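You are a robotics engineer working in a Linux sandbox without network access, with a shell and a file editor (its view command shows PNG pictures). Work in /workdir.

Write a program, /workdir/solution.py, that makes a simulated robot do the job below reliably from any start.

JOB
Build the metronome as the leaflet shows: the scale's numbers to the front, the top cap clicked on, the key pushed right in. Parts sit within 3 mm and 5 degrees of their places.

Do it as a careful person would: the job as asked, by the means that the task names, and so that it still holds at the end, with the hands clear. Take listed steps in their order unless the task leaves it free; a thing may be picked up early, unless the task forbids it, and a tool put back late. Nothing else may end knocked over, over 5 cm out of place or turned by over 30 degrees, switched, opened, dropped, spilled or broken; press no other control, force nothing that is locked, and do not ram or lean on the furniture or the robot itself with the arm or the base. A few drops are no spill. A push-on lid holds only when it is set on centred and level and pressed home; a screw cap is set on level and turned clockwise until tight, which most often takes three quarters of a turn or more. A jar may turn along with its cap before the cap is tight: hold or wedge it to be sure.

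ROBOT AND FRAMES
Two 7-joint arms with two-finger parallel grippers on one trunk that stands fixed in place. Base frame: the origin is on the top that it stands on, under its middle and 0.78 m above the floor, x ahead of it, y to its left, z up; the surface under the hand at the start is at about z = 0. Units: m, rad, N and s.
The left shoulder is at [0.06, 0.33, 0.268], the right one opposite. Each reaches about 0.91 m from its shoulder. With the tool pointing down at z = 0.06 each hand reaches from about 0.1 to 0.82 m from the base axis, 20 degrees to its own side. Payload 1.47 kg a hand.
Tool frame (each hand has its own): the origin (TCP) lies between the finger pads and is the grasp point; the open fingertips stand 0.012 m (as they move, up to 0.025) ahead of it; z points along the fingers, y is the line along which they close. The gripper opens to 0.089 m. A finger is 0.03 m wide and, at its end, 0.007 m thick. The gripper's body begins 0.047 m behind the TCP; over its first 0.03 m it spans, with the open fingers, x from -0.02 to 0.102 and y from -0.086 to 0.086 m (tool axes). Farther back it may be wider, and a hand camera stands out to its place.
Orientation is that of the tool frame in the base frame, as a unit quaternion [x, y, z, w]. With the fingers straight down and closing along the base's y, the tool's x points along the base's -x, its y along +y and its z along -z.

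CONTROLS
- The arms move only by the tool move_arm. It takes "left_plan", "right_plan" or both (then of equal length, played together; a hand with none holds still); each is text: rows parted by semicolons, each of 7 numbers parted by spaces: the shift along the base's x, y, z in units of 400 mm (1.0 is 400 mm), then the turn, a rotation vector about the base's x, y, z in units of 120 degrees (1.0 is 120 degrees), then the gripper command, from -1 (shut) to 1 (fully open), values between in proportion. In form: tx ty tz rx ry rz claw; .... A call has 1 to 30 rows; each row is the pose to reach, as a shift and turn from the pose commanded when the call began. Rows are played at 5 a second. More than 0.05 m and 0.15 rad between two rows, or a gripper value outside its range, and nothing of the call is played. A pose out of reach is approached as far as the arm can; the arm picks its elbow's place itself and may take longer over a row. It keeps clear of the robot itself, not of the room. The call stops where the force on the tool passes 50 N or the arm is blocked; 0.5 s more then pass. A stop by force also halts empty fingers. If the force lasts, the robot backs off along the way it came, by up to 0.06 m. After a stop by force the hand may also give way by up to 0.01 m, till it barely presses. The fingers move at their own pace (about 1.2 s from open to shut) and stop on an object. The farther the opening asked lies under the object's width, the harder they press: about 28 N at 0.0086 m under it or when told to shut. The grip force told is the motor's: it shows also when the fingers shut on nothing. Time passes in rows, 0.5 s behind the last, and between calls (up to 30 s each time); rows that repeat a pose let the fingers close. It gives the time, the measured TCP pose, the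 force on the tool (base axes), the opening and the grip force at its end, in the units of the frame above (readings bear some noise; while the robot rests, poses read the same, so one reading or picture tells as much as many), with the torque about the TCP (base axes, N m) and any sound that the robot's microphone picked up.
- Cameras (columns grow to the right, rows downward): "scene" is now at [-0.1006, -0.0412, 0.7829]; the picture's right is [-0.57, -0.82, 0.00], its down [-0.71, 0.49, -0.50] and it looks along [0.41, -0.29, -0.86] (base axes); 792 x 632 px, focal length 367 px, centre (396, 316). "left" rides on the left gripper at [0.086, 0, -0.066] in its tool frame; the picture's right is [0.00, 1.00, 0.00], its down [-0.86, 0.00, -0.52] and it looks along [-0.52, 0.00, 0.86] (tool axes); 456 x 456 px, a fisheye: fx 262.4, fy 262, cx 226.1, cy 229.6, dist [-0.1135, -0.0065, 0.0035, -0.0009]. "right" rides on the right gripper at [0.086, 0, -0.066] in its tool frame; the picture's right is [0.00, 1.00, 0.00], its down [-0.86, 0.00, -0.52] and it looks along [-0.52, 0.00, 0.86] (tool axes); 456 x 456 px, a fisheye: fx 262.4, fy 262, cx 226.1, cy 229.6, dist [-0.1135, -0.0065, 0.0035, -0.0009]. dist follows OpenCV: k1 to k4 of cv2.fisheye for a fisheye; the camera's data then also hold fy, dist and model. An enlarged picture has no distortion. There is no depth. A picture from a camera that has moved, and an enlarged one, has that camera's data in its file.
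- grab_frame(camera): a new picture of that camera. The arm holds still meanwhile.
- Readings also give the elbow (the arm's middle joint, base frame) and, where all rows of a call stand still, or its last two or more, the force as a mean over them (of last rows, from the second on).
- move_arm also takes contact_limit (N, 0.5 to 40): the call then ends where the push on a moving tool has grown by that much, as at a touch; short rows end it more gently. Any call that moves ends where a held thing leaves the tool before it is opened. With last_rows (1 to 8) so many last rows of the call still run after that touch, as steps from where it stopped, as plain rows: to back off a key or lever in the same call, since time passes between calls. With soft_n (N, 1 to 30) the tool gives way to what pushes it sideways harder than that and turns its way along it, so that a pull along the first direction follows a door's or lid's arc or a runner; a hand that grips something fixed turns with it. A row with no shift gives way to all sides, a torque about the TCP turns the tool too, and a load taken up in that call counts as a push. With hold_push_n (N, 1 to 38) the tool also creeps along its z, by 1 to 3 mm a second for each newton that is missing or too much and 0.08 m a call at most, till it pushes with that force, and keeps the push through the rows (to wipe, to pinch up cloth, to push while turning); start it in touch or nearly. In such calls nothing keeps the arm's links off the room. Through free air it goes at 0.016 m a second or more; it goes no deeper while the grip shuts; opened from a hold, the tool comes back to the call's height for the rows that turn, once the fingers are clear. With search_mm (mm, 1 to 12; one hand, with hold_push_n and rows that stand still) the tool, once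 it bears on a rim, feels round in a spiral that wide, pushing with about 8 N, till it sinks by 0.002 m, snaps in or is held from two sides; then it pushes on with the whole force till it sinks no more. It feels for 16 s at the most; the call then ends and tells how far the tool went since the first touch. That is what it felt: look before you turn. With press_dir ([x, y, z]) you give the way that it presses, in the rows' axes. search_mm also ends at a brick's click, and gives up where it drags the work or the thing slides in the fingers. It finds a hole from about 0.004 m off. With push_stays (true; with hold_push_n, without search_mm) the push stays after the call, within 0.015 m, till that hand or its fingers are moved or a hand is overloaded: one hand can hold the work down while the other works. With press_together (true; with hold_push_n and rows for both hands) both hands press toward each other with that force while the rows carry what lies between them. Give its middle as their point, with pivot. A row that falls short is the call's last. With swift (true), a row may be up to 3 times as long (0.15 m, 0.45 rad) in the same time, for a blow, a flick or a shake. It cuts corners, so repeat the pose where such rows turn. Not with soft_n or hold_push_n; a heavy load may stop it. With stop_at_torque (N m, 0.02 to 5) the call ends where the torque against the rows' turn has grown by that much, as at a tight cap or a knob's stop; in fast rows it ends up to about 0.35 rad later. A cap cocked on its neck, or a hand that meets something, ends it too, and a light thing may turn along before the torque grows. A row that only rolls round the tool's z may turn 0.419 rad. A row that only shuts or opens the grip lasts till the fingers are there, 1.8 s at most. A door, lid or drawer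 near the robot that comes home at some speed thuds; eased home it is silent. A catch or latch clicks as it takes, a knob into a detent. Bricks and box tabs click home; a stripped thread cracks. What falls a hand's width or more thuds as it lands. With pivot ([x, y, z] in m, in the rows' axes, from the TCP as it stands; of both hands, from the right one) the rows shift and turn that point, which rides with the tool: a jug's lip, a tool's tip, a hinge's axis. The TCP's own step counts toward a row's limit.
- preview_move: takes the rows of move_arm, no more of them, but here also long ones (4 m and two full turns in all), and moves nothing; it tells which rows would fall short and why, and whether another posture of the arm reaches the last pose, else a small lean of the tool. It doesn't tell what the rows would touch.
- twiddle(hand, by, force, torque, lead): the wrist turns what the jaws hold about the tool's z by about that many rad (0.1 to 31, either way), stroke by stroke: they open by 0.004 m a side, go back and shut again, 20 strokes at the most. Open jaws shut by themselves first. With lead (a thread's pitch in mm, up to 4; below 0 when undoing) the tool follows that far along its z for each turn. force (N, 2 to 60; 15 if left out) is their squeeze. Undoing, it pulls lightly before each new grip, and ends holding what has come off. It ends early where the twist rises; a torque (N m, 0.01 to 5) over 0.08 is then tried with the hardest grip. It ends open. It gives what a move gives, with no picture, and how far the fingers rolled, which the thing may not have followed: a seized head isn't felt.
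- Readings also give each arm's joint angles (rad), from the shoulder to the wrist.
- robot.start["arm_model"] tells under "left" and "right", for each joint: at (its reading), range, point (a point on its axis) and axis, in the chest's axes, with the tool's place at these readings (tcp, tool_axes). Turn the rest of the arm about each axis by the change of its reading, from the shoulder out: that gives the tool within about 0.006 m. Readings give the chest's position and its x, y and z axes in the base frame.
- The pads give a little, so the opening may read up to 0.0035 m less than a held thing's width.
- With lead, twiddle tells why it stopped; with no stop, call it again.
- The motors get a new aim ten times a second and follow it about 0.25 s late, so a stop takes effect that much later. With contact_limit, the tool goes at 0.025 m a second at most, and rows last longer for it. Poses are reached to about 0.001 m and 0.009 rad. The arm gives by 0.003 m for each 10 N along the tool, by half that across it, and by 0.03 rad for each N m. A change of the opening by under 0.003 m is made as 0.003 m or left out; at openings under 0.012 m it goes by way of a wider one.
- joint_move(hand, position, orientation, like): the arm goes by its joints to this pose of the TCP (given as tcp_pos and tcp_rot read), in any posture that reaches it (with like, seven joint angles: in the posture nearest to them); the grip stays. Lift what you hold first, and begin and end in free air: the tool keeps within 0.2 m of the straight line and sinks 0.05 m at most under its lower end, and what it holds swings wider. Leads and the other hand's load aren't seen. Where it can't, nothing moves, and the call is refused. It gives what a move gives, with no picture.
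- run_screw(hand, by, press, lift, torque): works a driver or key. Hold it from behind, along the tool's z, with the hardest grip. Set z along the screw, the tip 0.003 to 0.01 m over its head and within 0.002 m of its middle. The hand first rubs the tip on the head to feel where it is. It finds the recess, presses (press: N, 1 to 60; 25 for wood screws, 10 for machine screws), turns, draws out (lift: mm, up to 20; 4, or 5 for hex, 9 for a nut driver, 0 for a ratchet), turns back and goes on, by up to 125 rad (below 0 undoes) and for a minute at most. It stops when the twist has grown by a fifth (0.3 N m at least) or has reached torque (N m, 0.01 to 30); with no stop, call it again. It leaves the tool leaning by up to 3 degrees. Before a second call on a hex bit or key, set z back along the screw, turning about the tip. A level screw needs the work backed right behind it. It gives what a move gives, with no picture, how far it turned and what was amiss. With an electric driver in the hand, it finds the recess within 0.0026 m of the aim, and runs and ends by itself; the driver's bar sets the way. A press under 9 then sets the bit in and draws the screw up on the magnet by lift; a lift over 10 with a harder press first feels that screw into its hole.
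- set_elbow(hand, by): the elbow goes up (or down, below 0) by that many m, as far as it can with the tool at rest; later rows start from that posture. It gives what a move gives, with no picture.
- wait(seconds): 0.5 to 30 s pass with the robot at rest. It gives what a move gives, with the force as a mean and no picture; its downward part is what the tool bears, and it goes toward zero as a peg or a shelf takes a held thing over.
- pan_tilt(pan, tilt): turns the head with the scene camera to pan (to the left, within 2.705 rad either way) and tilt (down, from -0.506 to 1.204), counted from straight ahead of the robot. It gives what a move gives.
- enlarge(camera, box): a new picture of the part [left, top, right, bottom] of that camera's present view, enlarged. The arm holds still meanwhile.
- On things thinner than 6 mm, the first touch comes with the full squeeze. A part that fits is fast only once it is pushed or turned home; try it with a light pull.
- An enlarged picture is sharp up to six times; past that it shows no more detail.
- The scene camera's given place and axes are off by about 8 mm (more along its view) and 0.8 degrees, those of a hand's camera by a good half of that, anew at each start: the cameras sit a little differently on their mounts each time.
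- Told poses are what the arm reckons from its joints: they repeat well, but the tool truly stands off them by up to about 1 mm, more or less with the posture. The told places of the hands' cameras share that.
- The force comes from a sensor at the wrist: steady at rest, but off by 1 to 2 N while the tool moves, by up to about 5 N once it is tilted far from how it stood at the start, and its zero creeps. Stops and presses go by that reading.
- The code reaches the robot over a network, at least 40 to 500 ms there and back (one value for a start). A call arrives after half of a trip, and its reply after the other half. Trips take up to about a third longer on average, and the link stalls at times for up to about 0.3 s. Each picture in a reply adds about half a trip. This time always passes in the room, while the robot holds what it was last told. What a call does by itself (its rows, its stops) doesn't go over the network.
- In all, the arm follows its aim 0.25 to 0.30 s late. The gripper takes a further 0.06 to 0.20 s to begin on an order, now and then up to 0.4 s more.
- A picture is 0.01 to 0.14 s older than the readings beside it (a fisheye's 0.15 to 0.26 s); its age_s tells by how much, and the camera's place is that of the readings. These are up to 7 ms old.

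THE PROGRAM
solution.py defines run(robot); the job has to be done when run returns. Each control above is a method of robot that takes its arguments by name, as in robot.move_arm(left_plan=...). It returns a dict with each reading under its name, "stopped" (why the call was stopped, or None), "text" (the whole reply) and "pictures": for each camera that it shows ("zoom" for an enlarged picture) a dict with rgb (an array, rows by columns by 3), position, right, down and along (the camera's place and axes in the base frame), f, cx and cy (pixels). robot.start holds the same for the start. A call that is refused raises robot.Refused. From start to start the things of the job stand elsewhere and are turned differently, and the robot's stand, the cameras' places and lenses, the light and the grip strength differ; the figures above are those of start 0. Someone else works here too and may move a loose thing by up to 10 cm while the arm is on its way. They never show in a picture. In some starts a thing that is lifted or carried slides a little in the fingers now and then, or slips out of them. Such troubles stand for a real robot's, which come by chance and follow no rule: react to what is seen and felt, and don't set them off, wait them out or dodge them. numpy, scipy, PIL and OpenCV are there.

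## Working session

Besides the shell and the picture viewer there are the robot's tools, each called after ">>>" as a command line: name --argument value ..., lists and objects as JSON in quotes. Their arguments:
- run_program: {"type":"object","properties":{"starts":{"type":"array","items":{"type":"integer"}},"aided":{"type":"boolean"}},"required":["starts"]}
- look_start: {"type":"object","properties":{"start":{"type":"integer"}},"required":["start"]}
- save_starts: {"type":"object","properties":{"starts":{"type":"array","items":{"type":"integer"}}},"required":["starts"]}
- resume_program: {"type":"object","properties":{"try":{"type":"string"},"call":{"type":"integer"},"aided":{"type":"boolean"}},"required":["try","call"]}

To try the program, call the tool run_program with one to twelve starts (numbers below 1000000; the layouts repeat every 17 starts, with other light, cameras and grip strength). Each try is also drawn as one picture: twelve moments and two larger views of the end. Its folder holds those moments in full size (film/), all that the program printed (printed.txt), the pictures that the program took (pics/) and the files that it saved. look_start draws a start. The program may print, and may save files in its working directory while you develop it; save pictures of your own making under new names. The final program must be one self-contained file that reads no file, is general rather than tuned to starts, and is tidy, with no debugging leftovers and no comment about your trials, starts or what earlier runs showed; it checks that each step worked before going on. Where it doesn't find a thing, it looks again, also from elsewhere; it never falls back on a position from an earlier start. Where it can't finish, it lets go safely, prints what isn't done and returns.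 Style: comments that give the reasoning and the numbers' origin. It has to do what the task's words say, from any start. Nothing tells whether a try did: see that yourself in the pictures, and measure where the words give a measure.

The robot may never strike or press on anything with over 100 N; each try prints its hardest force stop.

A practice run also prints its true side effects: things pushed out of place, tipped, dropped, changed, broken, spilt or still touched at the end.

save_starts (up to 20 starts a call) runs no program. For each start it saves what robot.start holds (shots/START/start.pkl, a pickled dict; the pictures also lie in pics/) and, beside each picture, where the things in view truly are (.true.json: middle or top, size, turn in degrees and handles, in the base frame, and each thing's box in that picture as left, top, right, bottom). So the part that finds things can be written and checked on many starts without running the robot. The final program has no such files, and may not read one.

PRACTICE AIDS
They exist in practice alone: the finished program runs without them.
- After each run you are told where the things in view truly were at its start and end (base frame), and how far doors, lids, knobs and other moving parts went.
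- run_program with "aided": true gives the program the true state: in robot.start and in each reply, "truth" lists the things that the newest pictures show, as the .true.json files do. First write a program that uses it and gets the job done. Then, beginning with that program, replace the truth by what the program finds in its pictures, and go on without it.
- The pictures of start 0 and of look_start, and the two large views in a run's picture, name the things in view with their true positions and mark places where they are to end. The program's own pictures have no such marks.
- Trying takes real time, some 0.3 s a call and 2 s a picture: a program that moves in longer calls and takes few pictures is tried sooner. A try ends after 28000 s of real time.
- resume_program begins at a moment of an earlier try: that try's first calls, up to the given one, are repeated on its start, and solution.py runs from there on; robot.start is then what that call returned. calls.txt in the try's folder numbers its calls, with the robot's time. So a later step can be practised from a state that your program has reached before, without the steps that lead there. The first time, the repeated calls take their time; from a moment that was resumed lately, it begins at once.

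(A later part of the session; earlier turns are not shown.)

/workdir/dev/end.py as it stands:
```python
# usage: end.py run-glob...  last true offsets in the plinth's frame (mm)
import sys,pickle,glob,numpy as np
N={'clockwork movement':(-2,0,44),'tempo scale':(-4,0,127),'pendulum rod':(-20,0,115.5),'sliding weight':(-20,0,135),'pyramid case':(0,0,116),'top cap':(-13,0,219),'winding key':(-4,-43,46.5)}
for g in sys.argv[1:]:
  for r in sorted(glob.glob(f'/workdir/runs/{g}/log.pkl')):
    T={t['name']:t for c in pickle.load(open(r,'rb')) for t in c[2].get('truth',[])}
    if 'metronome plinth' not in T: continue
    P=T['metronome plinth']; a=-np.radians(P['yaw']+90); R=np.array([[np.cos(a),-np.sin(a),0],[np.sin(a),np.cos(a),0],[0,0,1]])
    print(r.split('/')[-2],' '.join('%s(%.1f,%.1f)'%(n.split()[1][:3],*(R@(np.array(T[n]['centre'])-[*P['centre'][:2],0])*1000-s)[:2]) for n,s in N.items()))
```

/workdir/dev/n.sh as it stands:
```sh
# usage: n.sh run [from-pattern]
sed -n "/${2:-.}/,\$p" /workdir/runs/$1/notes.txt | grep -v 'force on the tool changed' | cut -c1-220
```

>>> run_program --starts '[37,326,419,266,147,232,572,261]' --aided true

```text
start 37: the program ran to its end; ended at 876 s after 383 calls; force stops 0; side effects: none; picture: runs/046_start37/film.png
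truly, at the start (base frame, m): clockwork movement middle [0.269, -0.115, 0.028], turned -158.0 degrees; tempo scale middle [0.309, -0.275, 0.083], turned -90.0 degrees; pendulum rod middle [0.302, -0.203, 0.086], turned -90.0 degrees; sliding weight middle [0.211, -0.181, 0.016], turned -33.0 degrees; pyramid case middle [0.252, -0.557, 0.1], turned -114.0 degrees; winding key middle [0.211, -0.701, 0.022], turned -90.0 degrees; top cap middle [0.297, -0.695, 0.022], turned -90.0 degrees; bench lamp middle [0.501, -0.09, 0.228], turned -90.0 degrees; bench lamp plug middle [0.688, 0.0, 0.15], turned -90.0 degrees; counting coin bank middle [0.56, 0.13, 0.055], turned -90.0 degrees; bench lamp switch middle [0.573, -0.137, 0.022], slid to -0.0 (shut 0.0, open 0.002); coin middle [0.413, 0.114, 0.005], turned -141.0 degrees; bench lamp cord middle [0.648, -0.022, 0.033]; coin middle [0.388, 0.123, 0.005], turned -71.0 degrees; coin middle [0.422, 0.137, 0.005], turned 8.0 degrees; coin middle [0.446, 0.146, 0.005], turned 160.0 degrees
truly, at the end (base frame, m): clockwork movement middle [0.258, -0.409, 0.044], turned -92.0 degrees; tempo scale middle [0.256, -0.408, 0.127], turned -91.0 degrees; pendulum rod middle [0.24, -0.41, 0.115], turned -107.0 degrees; sliding weight middle [0.24, -0.411, 0.135], turned 65.0 degrees; pyramid case middle [0.259, -0.411, 0.116], turned -90.0 degrees; winding key middle [0.255, -0.453, 0.046], turned -91.0 degrees; top cap middle [0.247, -0.411, 0.219], turned -90.0 degrees; ultrasonic cleaner lid middle [0.497, -0.76, 0.124], turned to -0.0 degrees (shut 0.0, open 100.0); ultrasonic cleaner start button middle [0.407, -0.82, 0.048], slid to -0.0 (shut 0.0, open 0.003); ultrasonic cleaner middle [0.478, -0.76, 0.06], turned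 -90.0 degrees; leaflet middle [0.45, -0.41, 0.154], turned -90.0 degrees; battery tester contact spring middle [0.567, -0.051, 0.574], slid to -0.0 (shut 0.0, open 0.002); metronome plinth middle [0.26, -0.41, 0.023], turned -90.0 degrees; battery tester middle [0.591, -0.026, 0.563], turned -8.0 degrees; cell phone middle [0.588, -0.05, 0.545], turned -90.0 degrees; project board middle [0.259, -0.41, 0.019], turned -90.0 degrees
truly, parts that move: bench lamp switch slides from 0 (shut) to 2 (open) mm: -0 at the start, -0 to -0 on the way, -0 at the end; battery tester contact spring slides from 0 (shut) to 2 (open) mm: -0 at the start, -0 to -0 on the way, -0 at the end; battery tester test button slides from 0 (shut) to 3 (open) mm: -0 at the start, -0 to -0 on the way, -0 at the end; ultrasonic cleaner lid turns from 0 (shut) to 100 (open) degrees: -0 at the start, -0 to -0 on the way, -0 at the end; desk calculator seven button slides from 0 (shut) to 3 (open) mm: -0 at the start, -0 to -0 on the way, -0 at the end; desk calculator four button slides from 0 (shut) to 3 (open) mm: -0 at the start, -0 to -0 on the way, -0 at the end; desk calculator one button slides from 0 (shut) to 3 (open) mm: -0 at the start, -0 to -0 on the way, -0 at the end; desk calculator clear button slides from 0 (shut) to 3 (open) mm: -0 at the start, -0 to -0 on the way, -0 at the end
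The metronome is built.

start 326: the program ran to its end; ended at 656 s after 291 calls; force stops 0; side effects: none; picture: runs/046_start326/film.png
truly, at the start (base frame, m): clockwork movement middle [0.269, -0.115, 0.028], turned -158.0 degrees; tempo scale middle [0.309, -0.275, 0.083], turned -90.0 degrees; pendulum rod middle [0.302, -0.203, 0.086], turned -90.0 degrees; sliding weight middle [0.211, -0.181, 0.016], turned -33.0 degrees; pyramid case middle [0.252, -0.557, 0.1], turned -114.0 degrees; winding key middle [0.211, -0.701, 0.022], turned -90.0 degrees; top cap middle [0.297, -0.695, 0.022], turned -90.0 degrees; bench lamp middle [0.501, -0.09, 0.228], turned -90.0 degrees; counting coin bank middle [0.56, 0.13, 0.055], turned -90.0 degrees; bench lamp plug middle [0.688, 0.0, 0.15], turned -90.0 degrees; coin middle [0.413, 0.114, 0.005], turned -141.0 degrees; coin middle [0.422, 0.137, 0.005], turned 8.0 degrees; coin middle [0.388, 0.123, 0.005], turned -71.0 degrees; coin middle [0.446, 0.146, 0.005], turned 160.0 degrees; bench lamp switch middle [0.573, -0.137, 0.022], slid to -0.0 (shut 0.0, open 0.002); bench lamp cord middle [0.648, -0.022, 0.033]
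truly, at the end (base frame, m): clockwork movement middle [0.258, -0.408, 0.044], turned -92.0 degrees; tempo scale middle [0.256, -0.409, 0.127], turned -92.0 degrees; pendulum rod middle [0.24, -0.41, 0.115], turned -105.0 degrees; sliding weight middle [0.239, -0.411, 0.135], turned 56.0 degrees; pyramid case middle [0.259, -0.41, 0.116], turned -90.0 degrees; winding key middle [0.255, -0.452, 0.047], turned -91.0 degrees; top cap middle [0.246, -0.41, 0.219], turned -90.0 degrees; rechargeable battery middle [0.557, 0.081, 0.547], turned -86.0 degrees; ultrasonic cleaner lid middle [0.497, -0.76, 0.124], turned to -0.0 degrees (shut 0.0, open 100.0); ultrasonic cleaner start button middle [0.407, -0.82, 0.048], slid to -0.0 (shut 0.0, open 0.003); ultrasonic cleaner middle [0.478, -0.76, 0.06], turned -90.0 degrees; leaflet middle [0.45, -0.41, 0.154], turned -90.0 degrees; metronome plinth middle [0.26, -0.409, 0.023], turned -90.0 degrees; battery tester middle [0.591, -0.026, 0.563], turned -8.0 degrees; cell phone middle [0.588, -0.05, 0.545], turned -90.0 degrees; project board middle [0.259, -0.41, 0.019], turned -90.0 degrees
truly, parts that move: bench lamp switch slides from 0 (shut) to 2 (open) mm: -0 at the start, -0 to -0 on the way, -0 at the end; desk calculator clear button slides from 0 (shut) to 3 (open) mm: -0 at the start, -0 to -0 on the way, -0 at the end; desk calculator one button slides from 0 (shut) to 3 (open) mm: -0 at the start, -0 to -0 on the way, -0 at the end; desk calculator four button slides from 0 (shut) to 3 (open) mm: -0 at the start, -0 to -0 on the way, -0 at the end; desk calculator zero button slides from 0 (shut) to 3 (open) mm: -0 at the start, -0 to -0 on the way, -0 at the end; desk calculator seven button slides from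 0 (shut) to 3 (open) mm: -0 at the start, -0 to -0 on the way, -0 at the end; desk calculator two button slides from 0 (shut) to 3 (open) mm: -0 at the start, -0 to -0 on the way, -0 at the end; desk calculator five button slides from 0 (shut) to 3 (open) mm: -0 at the start, -0 to -0 on the way, -0 at the end
The metronome is built.

start 419: the program ran to its end; ended at 729 s after 335 calls; force stops 0; side effects: none; picture: runs/046_start419/film.png
truly, at the start (base frame, m): clockwork movement middle [0.22, -0.135, 0.028], turned -82.0 degrees; tempo scale middle [0.309, -0.125, 0.083], turned -90.0 degrees; pendulum rod middle [0.302, -0.053, 0.086], turned -90.0 degrees; sliding weight middle [0.231, -0.041, 0.016], turned 40.0 degrees; pyramid case middle [0.264, -0.396, 0.1], turned -177.0 degrees; winding key middle [0.211, -0.551, 0.022], turned -90.0 degrees; top cap middle [0.31, -0.546, 0.022], turned 47.0 degrees; bench lamp middle [0.501, 0.06, 0.228], turned -90.0 degrees; leaflet middle [0.45, -0.26, 0.154], turned -90.0 degrees; metronome plinth middle [0.259, -0.26, 0.023], turned -90.0 degrees; project board middle [0.259, -0.26, 0.019], turned -90.0 degrees; bench lamp switch middle [0.573, 0.013, 0.022], slid to -0.0 (shut 0.0, open 0.002); silver bangle middle [0.28, -0.77, 0.006], turned 0.0 degrees; charging pad plug middle [0.688, -0.13, 0.15], turned -90.0 degrees; coin middle [0.413, 0.264, 0.005], turned -141.0 degrees; coin middle [0.388, 0.273, 0.005], turned -71.0 degrees
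truly, at the end (base frame, m): clockwork movement middle [0.258, -0.258, 0.044], turned -92.0 degrees; tempo scale middle [0.256, -0.258, 0.127], turned -92.0 degrees; pendulum rod middle [0.239, -0.26, 0.115], turned -105.0 degrees; sliding weight middle [0.239, -0.26, 0.135], turned -6.0 degrees; pyramid case middle [0.26, -0.258, 0.116], turned -90.0 degrees; winding key middle [0.255, -0.302, 0.047], turned -91.0 degrees; top cap middle [0.247, -0.258, 0.219], turned 90.0 degrees; ultrasonic cleaner lid middle [0.497, -0.61, 0.124], turned to -0.0 degrees (shut 0.0, open 100.0); ultrasonic cleaner start button middle [0.407, -0.67, 0.048], slid to -0.0 (shut 0.0, open 0.003); ultrasonic cleaner middle [0.478, -0.61, 0.06], turned -90.0 degrees; leaflet middle [0.45, -0.26, 0.154], turned -90.0 degrees; metronome plinth middle [0.26, -0.259, 0.023], turned -90.0 degrees; project board middle [0.259, -0.26, 0.019], turned -90.0 degrees; silver bangle middle [0.28, -0.77, 0.006], turned 0.0 degrees; cell phone middle [0.591, 0.084, 0.545], turned -83.0 degrees; rechargeable battery middle [0.531, -0.398, 0.547], turned -125.0 degrees
truly, parts that move: bench lamp switch slides from 0 (shut) to 2 (open) mm: -0 at the start, -0 to -0 on the way, -0 at the end; desk calculator seven button slides from 0 (shut) to 3 (open) mm: -0 at the start, -0 to -0 on the way, -0 at the end; desk calculator four button slides from 0 (shut) to 3 (open) mm: -0 at the start, -0 to -0 on the way, -0 at the end; desk calculator eight button slides from 0 (shut) to 3 (open) mm: -0 at the start, -0 to -0 on the way, -0 at the end; desk calculator one button slides from 0 (shut) to 3 (open) mm: -0 at the start, -0 to -0 on the way, -0 at the end; ultrasonic cleaner start button slides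 from 0 (shut) to 3 (open) mm: -0 at the start, -0 to -0 on the way, -0 at the end; ultrasonic cleaner lid turns from 0 (shut) to 100 (open) degrees: -0 at the start, -0 to -0 on the way, -0 at the end; sewing machine presser foot lever slides from 0 (shut) to 16 (open) mm: 0 at the start, 0 to 0 on the way, 0 at the end
Trying again: the movement is not where it was.
The metronome is built.

start 266: the program ran to its end; ended at 717 s after 348 calls; force stops 0; side effects: none; picture: runs/046_start266/film.png
truly, at the start (base frame, m): clockwork movement middle [0.22, -0.135, 0.028], turned -82.0 degrees; tempo scale middle [0.309, -0.125, 0.083], turned -90.0 degrees; pendulum rod middle [0.302, -0.053, 0.086], turned -90.0 degrees; sliding weight middle [0.231, -0.041, 0.016], turned 40.0 degrees; pyramid case middle [0.264, -0.396, 0.1], turned -177.0 degrees; winding key middle [0.211, -0.551, 0.022], turned -90.0 degrees; top cap middle [0.31, -0.546, 0.022], turned 47.0 degrees; ultrasonic cleaner lid middle [0.497, -0.61, 0.124], turned to -0.0 degrees (shut 0.0, open 100.0); leaflet middle [0.45, -0.26, 0.154], turned -90.0 degrees; bench lamp middle [0.501, 0.06, 0.228], turned -90.0 degrees; metronome plinth middle [0.259, -0.26, 0.023], turned -90.0 degrees; ultrasonic cleaner start button middle [0.407, -0.67, 0.048], slid to -0.0 (shut 0.0, open 0.003); project board middle [0.259, -0.26, 0.019], turned -90.0 degrees; ultrasonic cleaner middle [0.478, -0.61, 0.06], turned -90.0 degrees; bench lamp switch middle [0.573, 0.013, 0.022], slid to -0.0 (shut 0.0, open 0.002); pencil cup middle [0.6, -0.47, 0.048], turned 0.0 degrees
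truly, at the end (base frame, m): clockwork movement middle [0.258, -0.258, 0.044], turned -92.0 degrees; tempo scale middle [0.256, -0.259, 0.127], turned -92.0 degrees; pendulum rod middle [0.239, -0.26, 0.115], turned -106.0 degrees; sliding weight middle [0.239, -0.261, 0.135], turned -7.0 degrees; pyramid case middle [0.259, -0.261, 0.116], turned -90.0 degrees; winding key middle [0.254, -0.302, 0.047], turned -92.0 degrees; top cap middle [0.247, -0.261, 0.219], turned 90.0 degrees; ultrasonic cleaner lid middle [0.497, -0.61, 0.124], turned to -0.0 degrees (shut 0.0, open 100.0); ultrasonic cleaner start button middle [0.407, -0.67, 0.048], slid to -0.0 (shut 0.0, open 0.003); ultrasonic cleaner middle [0.478, -0.61, 0.06], turned -90.0 degrees; leaflet middle [0.45, -0.26, 0.154], turned -90.0 degrees; metronome plinth middle [0.26, -0.259, 0.023], turned -90.0 degrees; project board middle [0.259, -0.26, 0.019], turned -90.0 degrees; silver bangle middle [0.28, -0.77, 0.006], turned 0.0 degrees; running medal middle [0.36, -0.78, 0.003], turned 0.0 degrees; pencil cup middle [0.6, -0.47, 0.048], turned 0.0 degrees
truly, parts that move: ultrasonic cleaner lid turns from 0 (shut) to 100 (open) degrees: -0 at the start, -0 to -0 on the way, -0 at the end; ultrasonic cleaner start button slides from 0 (shut) to 3 (open) mm: -0 at the start, -0 to -0 on the way, -0 at the end; bench lamp switch slides from 0 (shut) to 2 (open) mm: -0 at the start, -0 to -0 on the way, -0 at the end; sewing machine presser foot lever slides from 0 (shut) to 16 (open) mm: 0 at the start, 0 to 0 on the way, 0 at the end
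The metronome is built.

start 147: the program ran to its end; ended at 673 s after 296 calls; force stops 0; side effects: none; picture: runs/046_start147/film.png
truly, at the start (base frame, m): clockwork movement middle [0.22, -0.135, 0.028], turned -82.0 degrees; tempo scale middle [0.309, -0.125, 0.083], turned -90.0 degrees; pendulum rod middle [0.302, -0.053, 0.086], turned -90.0 degrees; sliding weight middle [0.231, -0.041, 0.016], turned 40.0 degrees; pyramid case middle [0.264, -0.396, 0.1], turned -177.0 degrees; winding key middle [0.211, -0.551, 0.022], turned -90.0 degrees; top cap middle [0.31, -0.546, 0.022], turned 47.0 degrees; ultrasonic cleaner lid middle [0.497, -0.61, 0.124], turned to -0.0 degrees (shut 0.0, open 100.0); leaflet middle [0.45, -0.26, 0.154], turned -90.0 degrees; mug middle [0.588, -0.069, 0.588], turned -95.0 degrees; desk calculator seven button middle [0.557, -0.214, 0.561], slid to -0.0 (shut 0.0, open 0.003); ultrasonic cleaner start button middle [0.407, -0.67, 0.048], slid to -0.0 (shut 0.0, open 0.003); desk calculator eight button middle [0.582, -0.211, 0.561], slid to -0.0 (shut 0.0, open 0.003); ultrasonic cleaner middle [0.478, -0.61, 0.06], turned -90.0 degrees; desk calculator four button middle [0.56, -0.24, 0.561], slid to -0.0 (shut 0.0, open 0.003); bench lamp middle [0.501, 0.06, 0.228], turned -90.0 degrees
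truly, at the end (base frame, m): clockwork movement middle [0.258, -0.258, 0.044], turned -92.0 degrees; tempo scale middle [0.256, -0.258, 0.127], turned -92.0 degrees; pendulum rod middle [0.24, -0.26, 0.115], turned -106.0 degrees; sliding weight middle [0.24, -0.261, 0.135], turned -6.0 degrees; pyramid case middle [0.259, -0.261, 0.116], turned -90.0 degrees; winding key middle [0.254, -0.302, 0.047], turned -92.0 degrees; top cap middle [0.246, -0.261, 0.219], turned 89.0 degrees; ultrasonic cleaner lid middle [0.497, -0.61, 0.124], turned to -0.0 degrees (shut 0.0, open 100.0); ultrasonic cleaner start button middle [0.407, -0.67, 0.048], slid to -0.0 (shut 0.0, open 0.003); rechargeable battery middle [0.599, 0.193, 0.547], turned -113.0 degrees; ultrasonic cleaner middle [0.478, -0.61, 0.06], turned -90.0 degrees; leaflet middle [0.45, -0.26, 0.154], turned -90.0 degrees; metronome plinth middle [0.26, -0.259, 0.023], turned -90.0 degrees; project board middle [0.259, -0.26, 0.019], turned -90.0 degrees; battery tester middle [0.591, 0.108, 0.563], turned -1.0 degrees; silver bangle middle [0.28, -0.77, 0.006], turned 0.0 degrees
truly, parts that move: ultrasonic cleaner lid turns from 0 (shut) to 100 (open) degrees: -0 at the start, -0 to -0 on the way, -0 at the end; desk calculator seven button slides from 0 (shut) to 3 (open) mm: -0 at the start, -0 to -0 on the way, -0 at the end; ultrasonic cleaner start button slides from 0 (shut) to 3 (open) mm: -0 at the start, -0 to -0 on the way, -0 at the end; desk calculator eight button slides from 0 (shut) to 3 (open) mm: -0 at the start, -0 to -0 on the way, -0 at the end; desk calculator four button slides from 0 (shut) to 3 (open) mm: -0 at the start, -0 to -0 on the way, -0 at the end; battery tester test button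 slides from 0 (shut) to 3 (open) mm: -0 at the start, -0 to -0 on the way, -0 at the end; desk calculator clear button slides from 0 (shut) to 3 (open) mm: -0 at the start, -0 to -0 on the way, -0 at the end; desk calculator one button slides from 0 (shut) to 3 (open) mm: -0 at the start, -0 to -0 on the way, -0 at the end
The metronome is built.

start 232: the program ran to its end; ended at 772 s after 394 calls; force stops 0; side effects: none; picture: runs/046_start232/film.png
truly, at the start (base frame, m): clockwork movement middle [0.22, -0.135, 0.028], turned -82.0 degrees; tempo scale middle [0.309, -0.125, 0.083], turned -90.0 degrees; pendulum rod middle [0.302, -0.053, 0.086], turned -90.0 degrees; sliding weight middle [0.231, -0.041, 0.016], turned 40.0 degrees; pyramid case middle [0.264, -0.396, 0.1], turned -177.0 degrees; winding key middle [0.211, -0.551, 0.022], turned -90.0 degrees; top cap middle [0.31, -0.546, 0.022], turned 47.0 degrees; leaflet middle [0.45, -0.26, 0.154], turned -90.0 degrees; desk calculator seven button middle [0.557, -0.214, 0.561], slid to -0.0 (shut 0.0, open 0.003); bench lamp middle [0.501, 0.06, 0.228], turned -90.0 degrees; mug middle [0.588, -0.069, 0.588], turned -95.0 degrees; desk calculator eight button middle [0.582, -0.211, 0.561], slid to -0.0 (shut 0.0, open 0.003); desk calculator four button middle [0.56, -0.24, 0.561], slid to -0.0 (shut 0.0, open 0.003); cell phone middle [0.591, 0.084, 0.545], turned -83.0 degrees; desk calculator middle [0.598, -0.227, 0.549], turned 7.0 degrees; battery tester contact spring middle [0.569, 0.08, 0.574], slid to -0.0 (shut 0.0, open 0.002)
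truly, at the end (base frame, m): clockwork movement middle [0.258, -0.258, 0.044], turned -92.0 degrees; tempo scale middle [0.255, -0.258, 0.127], turned -92.0 degrees; pendulum rod middle [0.24, -0.26, 0.115], turned -106.0 degrees; sliding weight middle [0.24, -0.261, 0.135], turned -7.0 degrees; pyramid case middle [0.26, -0.26, 0.116], turned -90.0 degrees; winding key middle [0.254, -0.302, 0.047], turned -92.0 degrees; top cap middle [0.248, -0.26, 0.219], turned 89.0 degrees; ultrasonic cleaner lid middle [0.497, -0.61, 0.124], turned to -0.0 degrees (shut 0.0, open 100.0); ultrasonic cleaner start button middle [0.407, -0.67, 0.048], slid to -0.0 (shut 0.0, open 0.003); ultrasonic cleaner middle [0.478, -0.61, 0.06], turned -90.0 degrees; leaflet middle [0.45, -0.26, 0.154], turned -90.0 degrees; metronome plinth middle [0.26, -0.259, 0.023], turned -90.0 degrees; project board middle [0.259, -0.26, 0.019], turned -90.0 degrees; battery tester contact spring middle [0.569, 0.08, 0.574], slid to -0.0 (shut 0.0, open 0.002); battery tester middle [0.591, 0.108, 0.563], turned -1.0 degrees; silver bangle middle [0.28, -0.77, 0.006], turned 0.0 degrees
truly, parts that move: desk calculator seven button slides from 0 (shut) to 3 (open) mm: -0 at the start, -0 to -0 on the way, -0 at the end; desk calculator eight button slides from 0 (shut) to 3 (open) mm: -0 at the start, -0 to -0 on the way, -0 at the end; desk calculator four button slides from 0 (shut) to 3 (open) mm: -0 at the start, -0 to -0 on the way, -0 at the end; battery tester contact spring slides from 0 (shut) to 2 (open) mm: -0 at the start, -0 to -0 on the way, -0 at the end; ultrasonic cleaner start button slides from 0 (shut) to 3 (open) mm: -0 at the start, -0 to -0 on the way, -0 at the end; desk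 calculator one button slides from 0 (shut) to 3 (open) mm: -0 at the start, -0 to -0 on the way, -0 at the end; battery tester test button slides from 0 (shut) to 3 (open) mm: -0 at the start, -0 to -0 on the way, -0 at the end; ultrasonic cleaner lid turns from 0 (shut) to 100 (open) degrees: -0 at the start, -0 to -0 on the way, -0 at the end
The metronome is built.

start 572: the program ran to its end; ended at 611 s after 320 calls; force stops 0; side effects: none; picture: runs/046_start572/film.png
truly, at the start (base frame, m): clockwork movement middle [0.22, -0.135, 0.028], turned -82.0 degrees; tempo scale middle [0.309, -0.125, 0.083], turned -90.0 degrees; pendulum rod middle [0.302, -0.053, 0.086], turned -90.0 degrees; sliding weight middle [0.231, -0.041, 0.016], turned 40.0 degrees; pyramid case middle [0.264, -0.396, 0.1], turned -177.0 degrees; winding key middle [0.211, -0.551, 0.022], turned -90.0 degrees; top cap middle [0.31, -0.546, 0.022], turned 47.0 degrees; leaflet middle [0.45, -0.26, 0.154], turned -90.0 degrees; ultrasonic cleaner lid middle [0.497, -0.61, 0.124], turned to -0.0 degrees (shut 0.0, open 100.0); rechargeable battery middle [0.531, -0.398, 0.547], turned -125.0 degrees; ultrasonic cleaner middle [0.478, -0.61, 0.06], turned -90.0 degrees; metronome plinth middle [0.259, -0.26, 0.023], turned -90.0 degrees; buttons jar middle [0.55, -0.51, 0.584], turned -143.0 degrees; ultrasonic cleaner start button middle [0.407, -0.67, 0.048], slid to -0.0 (shut 0.0, open 0.003); mug middle [0.588, -0.069, 0.588], turned -95.0 degrees; project board middle [0.259, -0.26, 0.019], turned -90.0 degrees
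truly, at the end (base frame, m): clockwork movement middle [0.258, -0.258, 0.044], turned -92.0 degrees; tempo scale middle [0.256, -0.258, 0.127], turned -92.0 degrees; pendulum rod middle [0.239, -0.26, 0.115], turned -108.0 degrees; sliding weight middle [0.238, -0.26, 0.135], turned -24.0 degrees; pyramid case middle [0.26, -0.261, 0.116], turned -90.0 degrees; winding key middle [0.254, -0.302, 0.047], turned -91.0 degrees; top cap middle [0.248, -0.261, 0.219], turned 89.0 degrees; ultrasonic cleaner lid middle [0.497, -0.61, 0.124], turned to -0.0 degrees (shut 0.0, open 100.0); ultrasonic cleaner start button middle [0.407, -0.67, 0.048], slid to -0.0 (shut 0.0, open 0.003); rechargeable battery middle [0.599, 0.193, 0.547], turned -113.0 degrees; ultrasonic cleaner middle [0.478, -0.61, 0.06], turned -90.0 degrees; leaflet middle [0.45, -0.26, 0.154], turned -90.0 degrees; metronome plinth middle [0.26, -0.259, 0.023], turned -90.0 degrees; battery tester middle [0.591, 0.108, 0.563], turned -1.0 degrees; project board middle [0.259, -0.26, 0.019], turned -90.0 degrees; rechargeable battery middle [0.633, 0.27, 0.547], turned -58.0 degrees
truly, parts that move: ultrasonic cleaner lid turns from 0 (shut) to 100 (open) degrees: -0 at the start, -0 to -0 on the way, -0 at the end; ultrasonic cleaner start button slides from 0 (shut) to 3 (open) mm: -0 at the start, -0 to -0 on the way, -0 at the end; desk calculator clear button slides from 0 (shut) to 3 (open) mm: -0 at the start, -0 to -0 on the way, -0 at the end; battery tester test button slides from 0 (shut) to 3 (open) mm: -0 at the start, -0 to -0 on the way, -0 at the end; desk calculator one button slides from 0 (shut) to 3 (open) mm: -0 at the start, -0 to -0 on the way, -0 at the end; desk calculator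 four button slides from 0 (shut) to 3 (open) mm: -0 at the start, -0 to -0 on the way, -0 at the end; desk calculator seven button slides from 0 (shut) to 3 (open) mm: -0 at the start, -0 to -0 on the way, -0 at the end; desk calculator eight button slides from 0 (shut) to 3 (open) mm: -0 at the start, -0 to -0 on the way, -0 at the end
The metronome is built.

start 261: the program ran to its end; ended at 732 s after 342 calls; force stops 0; side effects: none; picture: runs/046_start261/film.png
truly, at the start (base frame, m): clockwork movement middle [0.233, -0.176, 0.028], turned -55.0 degrees; tempo scale middle [0.309, -0.175, 0.083], turned -90.0 degrees; pendulum rod middle [0.302, -0.103, 0.086], turned -90.0 degrees; sliding weight middle [0.285, -0.066, 0.016], turned 147.0 degrees; pyramid case middle [0.272, -0.485, 0.1], turned -96.0 degrees; winding key middle [0.212, -0.601, 0.022], turned -90.0 degrees; top cap middle [0.294, -0.609, 0.022], turned 99.0 degrees; cell phone middle [0.588, 0.044, 0.545], turned -85.0 degrees; battery tester middle [0.589, 0.068, 0.563], turned -2.0 degrees; mug middle [0.588, -0.119, 0.588], turned -95.0 degrees; desk calculator seven button middle [0.546, -0.265, 0.561], slid to -0.0 (shut 0.0, open 0.003); desk calculator eight button middle [0.572, -0.26, 0.561], slid to -0.0 (shut 0.0, open 0.003); silver bangle middle [0.28, -0.82, 0.006], turned 0.0 degrees; desk calculator nine button middle [0.597, -0.255, 0.561], slid to -0.0 (shut 0.0, open 0.003); desk calculator four button middle [0.551, -0.29, 0.561], slid to -0.0 (shut 0.0, open 0.003); desk calculator middle [0.588, -0.275, 0.549], turned 11.0 degrees
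truly, at the end (base frame, m): clockwork movement middle [0.258, -0.309, 0.044], turned -92.0 degrees; tempo scale middle [0.256, -0.308, 0.127], turned -92.0 degrees; pendulum rod middle [0.239, -0.31, 0.115], turned -105.0 degrees; sliding weight middle [0.24, -0.311, 0.135], turned 66.0 degrees; pyramid case middle [0.259, -0.309, 0.116], turned -90.0 degrees; winding key middle [0.255, -0.353, 0.047], turned -91.0 degrees; top cap middle [0.246, -0.309, 0.219], turned 89.0 degrees; ultrasonic cleaner lid middle [0.497, -0.66, 0.124], turned to -0.0 degrees (shut 0.0, open 100.0); ultrasonic cleaner start button middle [0.407, -0.72, 0.048], slid to -0.0 (shut 0.0, open 0.003); ultrasonic cleaner middle [0.478, -0.66, 0.06], turned -90.0 degrees; leaflet middle [0.45, -0.31, 0.154], turned -90.0 degrees; metronome plinth middle [0.26, -0.31, 0.023], turned -90.0 degrees; battery tester middle [0.589, 0.068, 0.563], turned -2.0 degrees; project board middle [0.259, -0.31, 0.019], turned -90.0 degrees; cell phone middle [0.588, 0.044, 0.545], turned -85.0 degrees; silver bangle middle [0.28, -0.82, 0.006], turned 0.0 degrees
truly, parts that move: desk calculator seven button slides from 0 (shut) to 3 (open) mm: -0 at the start, -0 to -0 on the way, -0 at the end; desk calculator eight button slides from 0 (shut) to 3 (open) mm: -0 at the start, -0 to -0 on the way, -0 at the end; desk calculator nine button slides from 0 (shut) to 3 (open) mm: -0 at the start, -0 to -0 on the way, -0 at the end; desk calculator four button slides from 0 (shut) to 3 (open) mm: -0 at the start, -0 to -0 on the way, -0 at the end; ultrasonic cleaner start button slides from 0 (shut) to 3 (open) mm: -0 at the start, -0 to -0 on the way, -0 at the end; ultrasonic cleaner lid turns from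 0 (shut) to 100 (open) degrees: -0 at the start, -0 to -0 on the way, -0 at the end; desk calculator one button slides from 0 (shut) to 3 (open) mm: -0 at the start, -0 to -0 on the way, -0 at the end; desk calculator clear button slides from 0 (shut) to 3 (open) mm: -0 at the start, -0 to -0 on the way, -0 at the end
Trying again: the cap does not go in.
The metronome is built.
```

```bash
cd /workdir; python dev/end.py '046*'; sh dev/n.sh 046_start261 '== cap' | grep -v -E ' (find|likely|back) ' | head -42; for s in 37 232 266; do sh dev/n.sh 046_start$s | grep -E '==|window|SLID|steer' | tr '\n' ';' ; echo; done
```

```text
046_start147 mov(-0.0,1.0) sca(-0.0,1.0) rod(-0.0,-1.0) wei(-0.0,-2.0) cas(-1.0,-2.0) cap(-1.0,-2.0) key(-2.0,0.0)
046_start232 mov(-0.0,1.0) sca(-1.0,1.0) rod(-0.0,-1.0) wei(-0.0,-2.0) cas(0.0,-1.0) cap(1.0,-1.0) key(-2.0,0.0)
046_start261 mov(-0.0,1.0) sca(-0.0,2.0) rod(-1.0,0.0) wei(-0.0,-1.0) cas(-1.0,1.0) cap(-1.0,1.0) key(-1.0,0.0)
046_start266 mov(-0.0,1.0) sca(-0.0,0.0) rod(-1.0,-1.0) wei(-1.0,-2.0) cas(-1.0,-2.0) cap(-0.0,-2.0) key(-2.0,0.0)
046_start326 mov(-0.0,1.0) sca(-0.0,0.0) rod(-0.0,-1.0) wei(-1.0,-2.0) cas(-1.0,-1.0) cap(-1.0,-1.0) key(-1.0,-0.0)
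046_start37 mov(-0.0,1.0) sca(-0.0,2.0) rod(-0.0,0.0) wei(-0.0,-1.0) cas(-1.0,-1.0) cap(-0.0,-1.0) key(-1.0,-0.0)
046_start419 mov(-0.0,1.0) sca(-0.0,1.0) rod(-1.0,-1.0) wei(-1.0,-1.0) cas(0.0,1.0) cap(-0.0,1.0) key(-1.0,0.0)
046_start572 mov(-0.0,1.0) sca(-0.0,1.0) rod(-1.0,-1.0) wei(-2.0,-1.0) cas(0.0,-2.0) cap(1.0,-2.0) key(-2.0,0.0)
192 == cap 8 False False
194 see cap [-1.7 0.2 -0.1 0.0 -0.0 -0.1] 0.69
197 see cap [0.6 -0.3 -0.1 -0.0 -0.0 -0.6] 0.61
200 held cap [-0.3 -0.2 0.1 -0.0 0.2 -0.1] 0.60 0.62
203 SLID
203 held cap [4.2 0.6 2.3 0.9 -8.9 4.8] 0.63 0.63
203 base case [-0.6 0.3 -0.0 -0.0 0.1 -0.1] 0.67
206 left 6.90 force [-0.2 0.1 0.3] at [0.2 -0.1 6.9 -0.0 0.1 -0.2]
210 held cap [0.1 -0.5 0.5 -0.2 0.1 -0.1] 0.66 0.66
210 base case [-0.0 -0.3 -0.0 -0.0 -0.0 -0.1] 0.69
213 left 6.83 force [0.0 -0.1 0.2] at [0.0 0.1 6.8 -0.2 0.3 0.3]
217 held cap [-0.2 0.2 -0.2 0.1 0.1 -0.1] 0.68 0.68
217 base case [-0.0 0.3 -0.0 -0.0 0.0 0.1] 0.70
220 left 6.75 force [0.3 0.6 0.4] at [0.9 0.2 6.7 -0.1 0.3 0.1]
221 TROUBLE the cap does not go in
223 held cap [-0.4 0.2 -0.2 -0.5 -0.5 -0.3] 0.45 0.47
225 left 6.06 force [0.4 0.4 0.3] at [0.5 -0.2 6.1 0.2 -0.3 -0.1]
243 hunt cap [292.7 -607.4 21.5] [292.8 -607.6 21.9] 0.72 0.63
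246 see cap [0.3 0.2 0.1 -0.0 -0.0 -1.3] 0.70
246 rim 7
246 == cap 8 False False
248 see cap [-1.1 -0.1 -0.2 -0.0 -0.0 -0.2] 0.71
251 see cap [0.4 0.1 -0.1 -0.0 0.0 -0.5] 0.61
254 held cap [-0.5 -1.0 -0.1 0.0 0.3 0.1] 0.62 0.64
257 held cap [0.4 -0.5 0.9 -1.4 -0.4 0.8] 0.63 0.60
257 base case [-0.0 -0.9 -0.0 0.0 0.0 -0.1] 0.74
260 left 1.62 force [0.0 0.0 1.2] at [0.6 -0.2 1.6 -0.2 0.0 -0.3]
270 press 1.5:3 1.4:7 1.4:8 1.2:10 0.4:12snap 0.3:14 0.3:10 0.3:6 0.3:3 0.2:1 force [-0.2 -0.1 0.6] True [-0.7 0.0 0.2 0.2 0.1 -0.3]
277 check case [-0.4 -0.1 0.1 0.1 0.0 0.1] 0.68
277 proud [-0.6 0.7 1.3 1.2 1.0 -1.2] 0.57
277 check cap [-0.1 0.2 0.1 -0.0 0.2 -0.6] 0.55
277 off cap [-0.5 -0.1]
277 == key 0 False False
279 see key [1.9 -1.2 0.0 0.1 -0.5 -0.1] 0.68
282 see key [0.4 -0.4 0.1 0.3 0.4 -0.1] 0.58
285 held key [0.3 0.1 0.2 0.2 0.0 -0.2] 0.63 0.58
292 held key [-0.0 -0.0 0.1 -0.1 -0.1 0.3] 0.61 0.51
292 base plinth [0.6 0.2 0.0 0.0 0.0 -0.1] 0.73
295 sag 0.49 0.00 True
298 left 9.74 force [0.2 0.8 0.4] at [0.4 -9.7 0.0 -0.2 0.0 -0.0]
325 press 9.8:2 9.3:4 8.5:5 7.1:5 5.8:5 3.4:5 2.4:5 0.7:5 0.4:6 0.3:9 0.2:11 0.2:13 0.0:9 0.1:5 0.1:3 0.2:3 0.2:1 force [0.2 -0.8 0.3] True [0.2 -0.2 -0.4 -0.3 0.1 0.1]
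336 check plinth [0.1 1.7 0.2 -0.0 0.1 0.1] 0.70
48 == movement 19 False False;78 == scale 0 False False;112 == rod 1 False False;146 == weight 0 False False;183 == weight 1 True False;206 == weight 1 True False;230 == weight 1 True False;253 == case 0 False False;291 == cap 8 False False;321 == key 0 False False;381 window [0.1 -2.9] 0.30;
37 == movement 15 False False;77 == scale 1 False False;111 == rod 0 False False;145 == weight 0 False False;181 == weight 1 True False;205 == weight 0 True False;228 == weight 0 True False;253 == case 0 False False;289 == cap 9 False False;297 SLID;300 SLID;319 == key 0 False False;392 window [0.1 -2.7] 0.31;
35 == movement 15 False False;65 == scale 1 False False;98 == rod 1 False False;133 == weight 0 False False;169 == weight 1 True False;193 == weight 1 True False;216 == case 0 False False;251 == cap 9 False False;282 == key 0 False False;346 window [-0.9 -1.5] 0.35;
```

```bash
cd /workdir && ls && ls dev src && wc -l src/*.py && cat dev/build.sh && grep -n "note(\|profile" src/*.py
```

```text
dev
pics
runs
shots
solution.py
src
src_016
src_019
src_022
src_023
src_027
src_030
src_036
src_038
src_039
start0
dev:
base.py
build.sh
calls.py
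capdata.py
e1.py
e2.py
e3.py
e4.py
e5.py
e6.py
e7.py
e8.py
ed.py
end.py
fell.py
jt.py
lab.py
leads.py
lean.py
logger.py
m0.npy
mock.py
mont.py
n.sh
off.py
p.py
plan.py
q.py
replan.py
replay.sh
show.py
slip.sh
starts.py
swing.py
tr.py
upto.py
x_drop.py
x_elbow.py
x_replay.py
x_roll.py
x_side.py
x_slip.py
x_stat.py
x_tip.py
x_window.py

src:
a_geom.py
b_arm.py
c_shape.py
d_parts.py
e_vision.py
f_camera.py
g_bench.py
h_eyes.py
j_job.py
   108 src/a_geom.py
   108 src/b_arm.py
   103 src/c_shape.py
   328 src/d_parts.py
   259 src/e_vision.py
    54 src/f_camera.py
   377 src/g_bench.py
   353 src/h_eyes.py
   412 src/j_job.py
  2102 total
cd /workdir; cat src/[a-z]_*.py $1 dev/logger.py > solution.py; python -c "import solution"
src/g_bench.py:275:        note("stop", stopped) if stopped else None
src/g_bench.py:290:        note("aim", inv(self.arm.aim) @ self.arm.pose) if norm(place_of(self.arm.aim) - place_of(self.arm.pose)) > 1.5 * MM else None
src/g_bench.py:351:        note("watch", self.arm.joints, np.array(self.arm.reply["left_elbow"]) / MM)
src/g_bench.py:372:            note("back", push, missing, (self.free - self.arm.force) @ self.way, self.arm.pose[1, 3] / MM)
src/h_eyes.py:45:            note("sight", share)
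src/h_eyes.py:69:                note("board", board, "miss", miss)
src/h_eyes.py:80:        note("side", inv(plinth.pose) @ pose, share)
src/h_eyes.py:118:                note("likely", part.name, inv(bench.board) @ pose, share)
src/h_eyes.py:147:                note("find", part.name, inv(bench.board) @ pose, share) if share > 0.4 else None
src/h_eyes.py:217:                    note("hunt", part.name, middle / MM, apply(results[-1][0], part.middle) / MM, tilt_of(results[-1][0]) / DEG, results[-1][1])
src/h_eyes.py:249:            note("print", total, far)
src/h_eyes.py:268:        note("rim", back + front - left - right)
src/h_eyes.py:278:        note("see", part.name, inv(part.pose) @ pose, share)
src/h_eyes.py:297:            note("SLID")
src/h_eyes.py:298:        note("held", part.name, inv(tool @ hand.hold) @ pose, share, slid_share)
src/h_eyes.py:313:        note("base", seen.name, inv(seen.pose) @ pose, share)
src/h_eyes.py:334:                note("proud", inv(part.goal()) @ proud[0], proud[1])
src/h_eyes.py:336:            note("check", thing.name, inv(thing.goal() if thing.base else self.bench.board) @ pose, share)
src/h_eyes.py:352:        note("window", weight.off_centre() / MM, share)
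src/j_job.py:42:        note("down", inv(tool) @ self.arm.pose, self.arm.force) if part.astray else None
src/j_job.py:56:        note("rake", inv(self.bench.board) @ self.arm.pose, inv(tool) @ self.arm.pose, way / MM, self.arm.force)
src/j_job.py:58:        note("raked", inv(self.bench.board) @ self.arm.pose, self.arm.force)
src/j_job.py:107:            note("left", short() / MM, "force", self.arm.force - free, "at", inv(goal) @ part.pose)
src/j_job.py:110:                note("search", "at", inv(goal) @ part.pose)
src/j_job.py:130:                note("sag", sag / MM, rise / MM, bool(self.arm.reply["stopped"]))
src/j_job.py:201:            profile.append("%.1f:%.0f%s" % (part.left_to_go() / MM, push, self.arm.reply.get("heard", "")))
src/j_job.py:204:        profile = []
src/j_job.py:229:        note("press", *profile, "force", self.arm.force - free, home, inv(part.goal()) @ part.pose)
src/j_job.py:264:        note("settle", inv(stance) @ part.pose, self.arm.force)
src/j_job.py:275:        note("rolled", key.roll / DEG, self.arm.force)
src/j_job.py:283:            note("steer", by / DEG, self.arm.force)
src/j_job.py:305:        note("==", part.name, part.grips.index(grip), seated, place is not None and inv(self.bench.board) @ place)
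src/j_job.py:333:        note("off", part.name, part.off_centre() / MM)
src/j_job.py:373:                note("TROUBLE", reason)
```

```bash
cd /workdir && cat src/a_geom.py src/b_arm.py
```

```text
"""Builds the metronome in the leaflet's order with the right arm.

Every part is described by its edges. The hand camera is first calibrated on
the plinth; after that a part is found by fitting its edges to pictures, is
looked at again in the fingers, and is steered onto its seat by what one and
the same picture shows of both. It is lowered under a force limit, and its
place is measured once more after the hand has let go.

Poses are 4 x 4 matrices in the base frame; units are m, rad and N.
"""
from functools import lru_cache
from itertools import product, zip_longest

import cv2
import numpy as np
from scipy.optimize import least_squares
from scipy.spatial import ConvexHull
from scipy.spatial.distance import cdist
from scipy.spatial.transform import Rotation

MM = 0.001
DEG = np.pi / 180
inv = np.linalg.inv
norm = np.linalg.norm


class Trouble(Exception):
    """A step did not go as it should; it may be tried again."""


# ------------------------------------------------------------------ geometry

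def shift(x=0.0, y=0.0, z=0.0):
    pose = np.eye(4)
    pose[:3, 3] = x, y, z
    return pose


def turn(x=0.0, y=0.0, z=0.0):
    """The pose that turns by the rotation vector (x, y, z)."""
    pose = np.eye(4)
    pose[:3, :3] = cv2.Rodrigues(np.array([x, y, z], float))[0]
    return pose


def headings(degrees):
    return [turn(z=yaw * DEG) for yaw in degrees]


def turn_about(point, yaw):
    return shift(*point) @ turn(z=yaw) @ shift(*-point)


def nudge(six):
    """The pose for three shifts and three turns."""
    pose = turn(*six[3:])
    pose[:3, 3] = six[:3]
    return pose


def place_of(pose):
    return pose[:3, 3].copy()


def turn_of(pose):
    return Rotation.from_matrix(pose[:3, :3]).as_rotvec()


def moved_to(pose, place):
    pose = pose.copy()
    pose[:3, 3] = place
    return pose


def at_height(pose, z):
    return moved_to(pose, (pose[0, 3], pose[1, 3], z))


def apply(pose, points):
    return np.asarray(points) @ pose[:3, :3].T + pose[:3, 3]


def unit(vectors):
    return vectors / np.maximum(norm(vectors, axis=-1, keepdims=True), 1e-12)


def wrap(angle, period=2 * np.pi, middle=0.0):
    """The angle, changed by whole periods to lie nearest to middle."""
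    return (angle - middle + period / 2) % period - period / 2 + middle


def yaw_of(pose):
    """Heading of the x axis, read off the y axis, which a lean leaves level."""
    side = np.sign(pose[2, 2])
    return np.arctan2(-side * pose[0, 1], side * pose[1, 1])


def tilt_of(pose):
    return np.arccos(np.clip(pose[2, 2], -1, 1))


def hand_pose(place, yaw, lean=0.0):
    """Fingers down, with the camera on the side that yaw points to.

    A lean above zero tips the fingers toward the camera's side, so that the
    camera looks more steeply down.
    """
    return shift(*place) @ turn(z=yaw) @ turn(x=np.pi) @ turn(y=lean)


# ----------------------------------------------------------------------- arm

FULL_OPENING = 0.089
ROW_SHIFT, ROW_TURN = 0.4, 120 * DEG        # the units of a row


def finger_reach(opening):
    """How far the fingertips stand ahead of the TCP at this opening.

    The fingers swing on 55 mm links, which stand straight at an opening of
    18 mm: that gives the stated 12 mm when open and 25 mm at the most.
    """
    return np.sqrt(0.055 ** 2 - (opening / 2 - 0.009) ** 2) - 0.030


def rows_between(start, goal, step=0.035, swing=0.0):
    """Evenly spaced poses up to goal. swing tells about how far the yaw changes."""
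    swing = wrap(yaw_of(goal) - yaw_of(start), middle=swing)
    tip = turn_of(inv(turn(z=swing) @ start) @ goal)
    way = place_of(goal) - place_of(start)
    # A row may turn by 0.15 rad at the most.
    count = int(np.ceil(max(norm(way) / step, (abs(swing) + norm(tip)) / 0.14, 1)))
    return [moved_to(turn(z=swing * share) @ start @ turn(*tip * share),
                     place_of(start) + way * share)
            for share in np.arange(1, count + 1) / count]


class Arm:
    """One arm: turns absolute poses into rows and keeps the last readings."""

    def __init__(self, robot, side):
        self.robot, self.side = robot, side
        self.model = robot.start["arm_model"][side]
        self.heard = ""
        self.read(robot.start)
        self.aim = self.pose
        self.asked = FULL_OPENING

    def read(self, reply):
        self.reply = reply
        self.heard += reply.get("heard") or ""
        self.pose = shift(*reply[self.side + "_tcp_pos"])
        self.pose[:3, :3] = Rotation.from_quat(reply[self.side + "_tcp_rot"]).as_matrix()
        self.force = np.array(reply[self.side + "_force"])
        self.opening = reply[self.side + "_opening"]
        self.joints = np.array(reply[self.side + "_joint angles"])

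    def wound_yaw(self):
        """The hand's yaw, counted on past a half turn as the wrist is wound.

        With the last joint at zero the camera faces away from the shoulder.
        """
        outward = place_of(self.pose) - self.model["point"][0]
        middle = np.arctan2(outward[1], outward[0]) + self.model["axis"][6][2] * self.joints[6]
        return wrap(yaw_of(self.aim), middle=middle)

    def play(self, poses, **options):
        """Plays the poses as rows. Returns why they stopped, or None."""
        poses = list(poses)
        while poses:
            rows, last = [], None
            while poses and len(rows) < 30:
                spin = turn_of(poses[0] @ inv(self.aim))
                if norm(spin) > 2.9:        # a rotation vector flips at a half turn
                    break
                last = poses.pop(0)
                step = place_of(last) - place_of(self.aim)
                row = [*step / ROW_SHIFT, *spin / ROW_TURN, 2 * self.asked / FULL_OPENING - 1]
                rows.append(" ".join("%.6f" % number for number in row))
            try:
                self.read(self.robot.move_arm(**{self.side + "_plan": "; ".join(rows)}, **options))
            except self.robot.Refused as refusal:
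                return "refused: %s" % refusal
            # Well past the stated accuracy and the arm's give under the present force.
            slack = 5 * MM + 0.6 * MM * norm(self.force)
            short = ("out of reach" in self.reply["text"]
                     or norm(place_of(last) - place_of(self.pose)) > slack)
            if "lies on the row's line" in (self.reply["stopped"] or ""):
                way = unit(place_of(last) - place_of(self.aim))
                self.aim = shift(*way * (way @ (place_of(self.pose) - place_of(last)))) @ last
                return self.reply["stopped"]
            if self.reply["stopped"] or short:
                self.aim = self.pose
                return self.reply["stopped"] or "fell short"
            self.aim = last
        return None

    def move(self, goal, step=0.035, rest=0, **options):
        """Goes straight to goal and stays there for rest rows."""
        return self.play(rows_between(self.aim, goal, step) + [goal] * rest, **options)

    def trim(self):
        """In free air, takes the aim half way to the measured pose.

        Rows count from the robot's own aim, which a stop changes by an untold mm or two.
        """
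        off = inv(self.aim) @ self.pose
        self.aim = self.aim @ nudge(np.r_[place_of(off), turn_of(off)] / 2)

    def set_opening(self, opening):
        """Sets the opening that the next rows ask for."""
        self.asked = min(opening, FULL_OPENING)

    def grip(self, opening):
        self.set_opening(opening)
        return self.play([self.aim] * 3)
```

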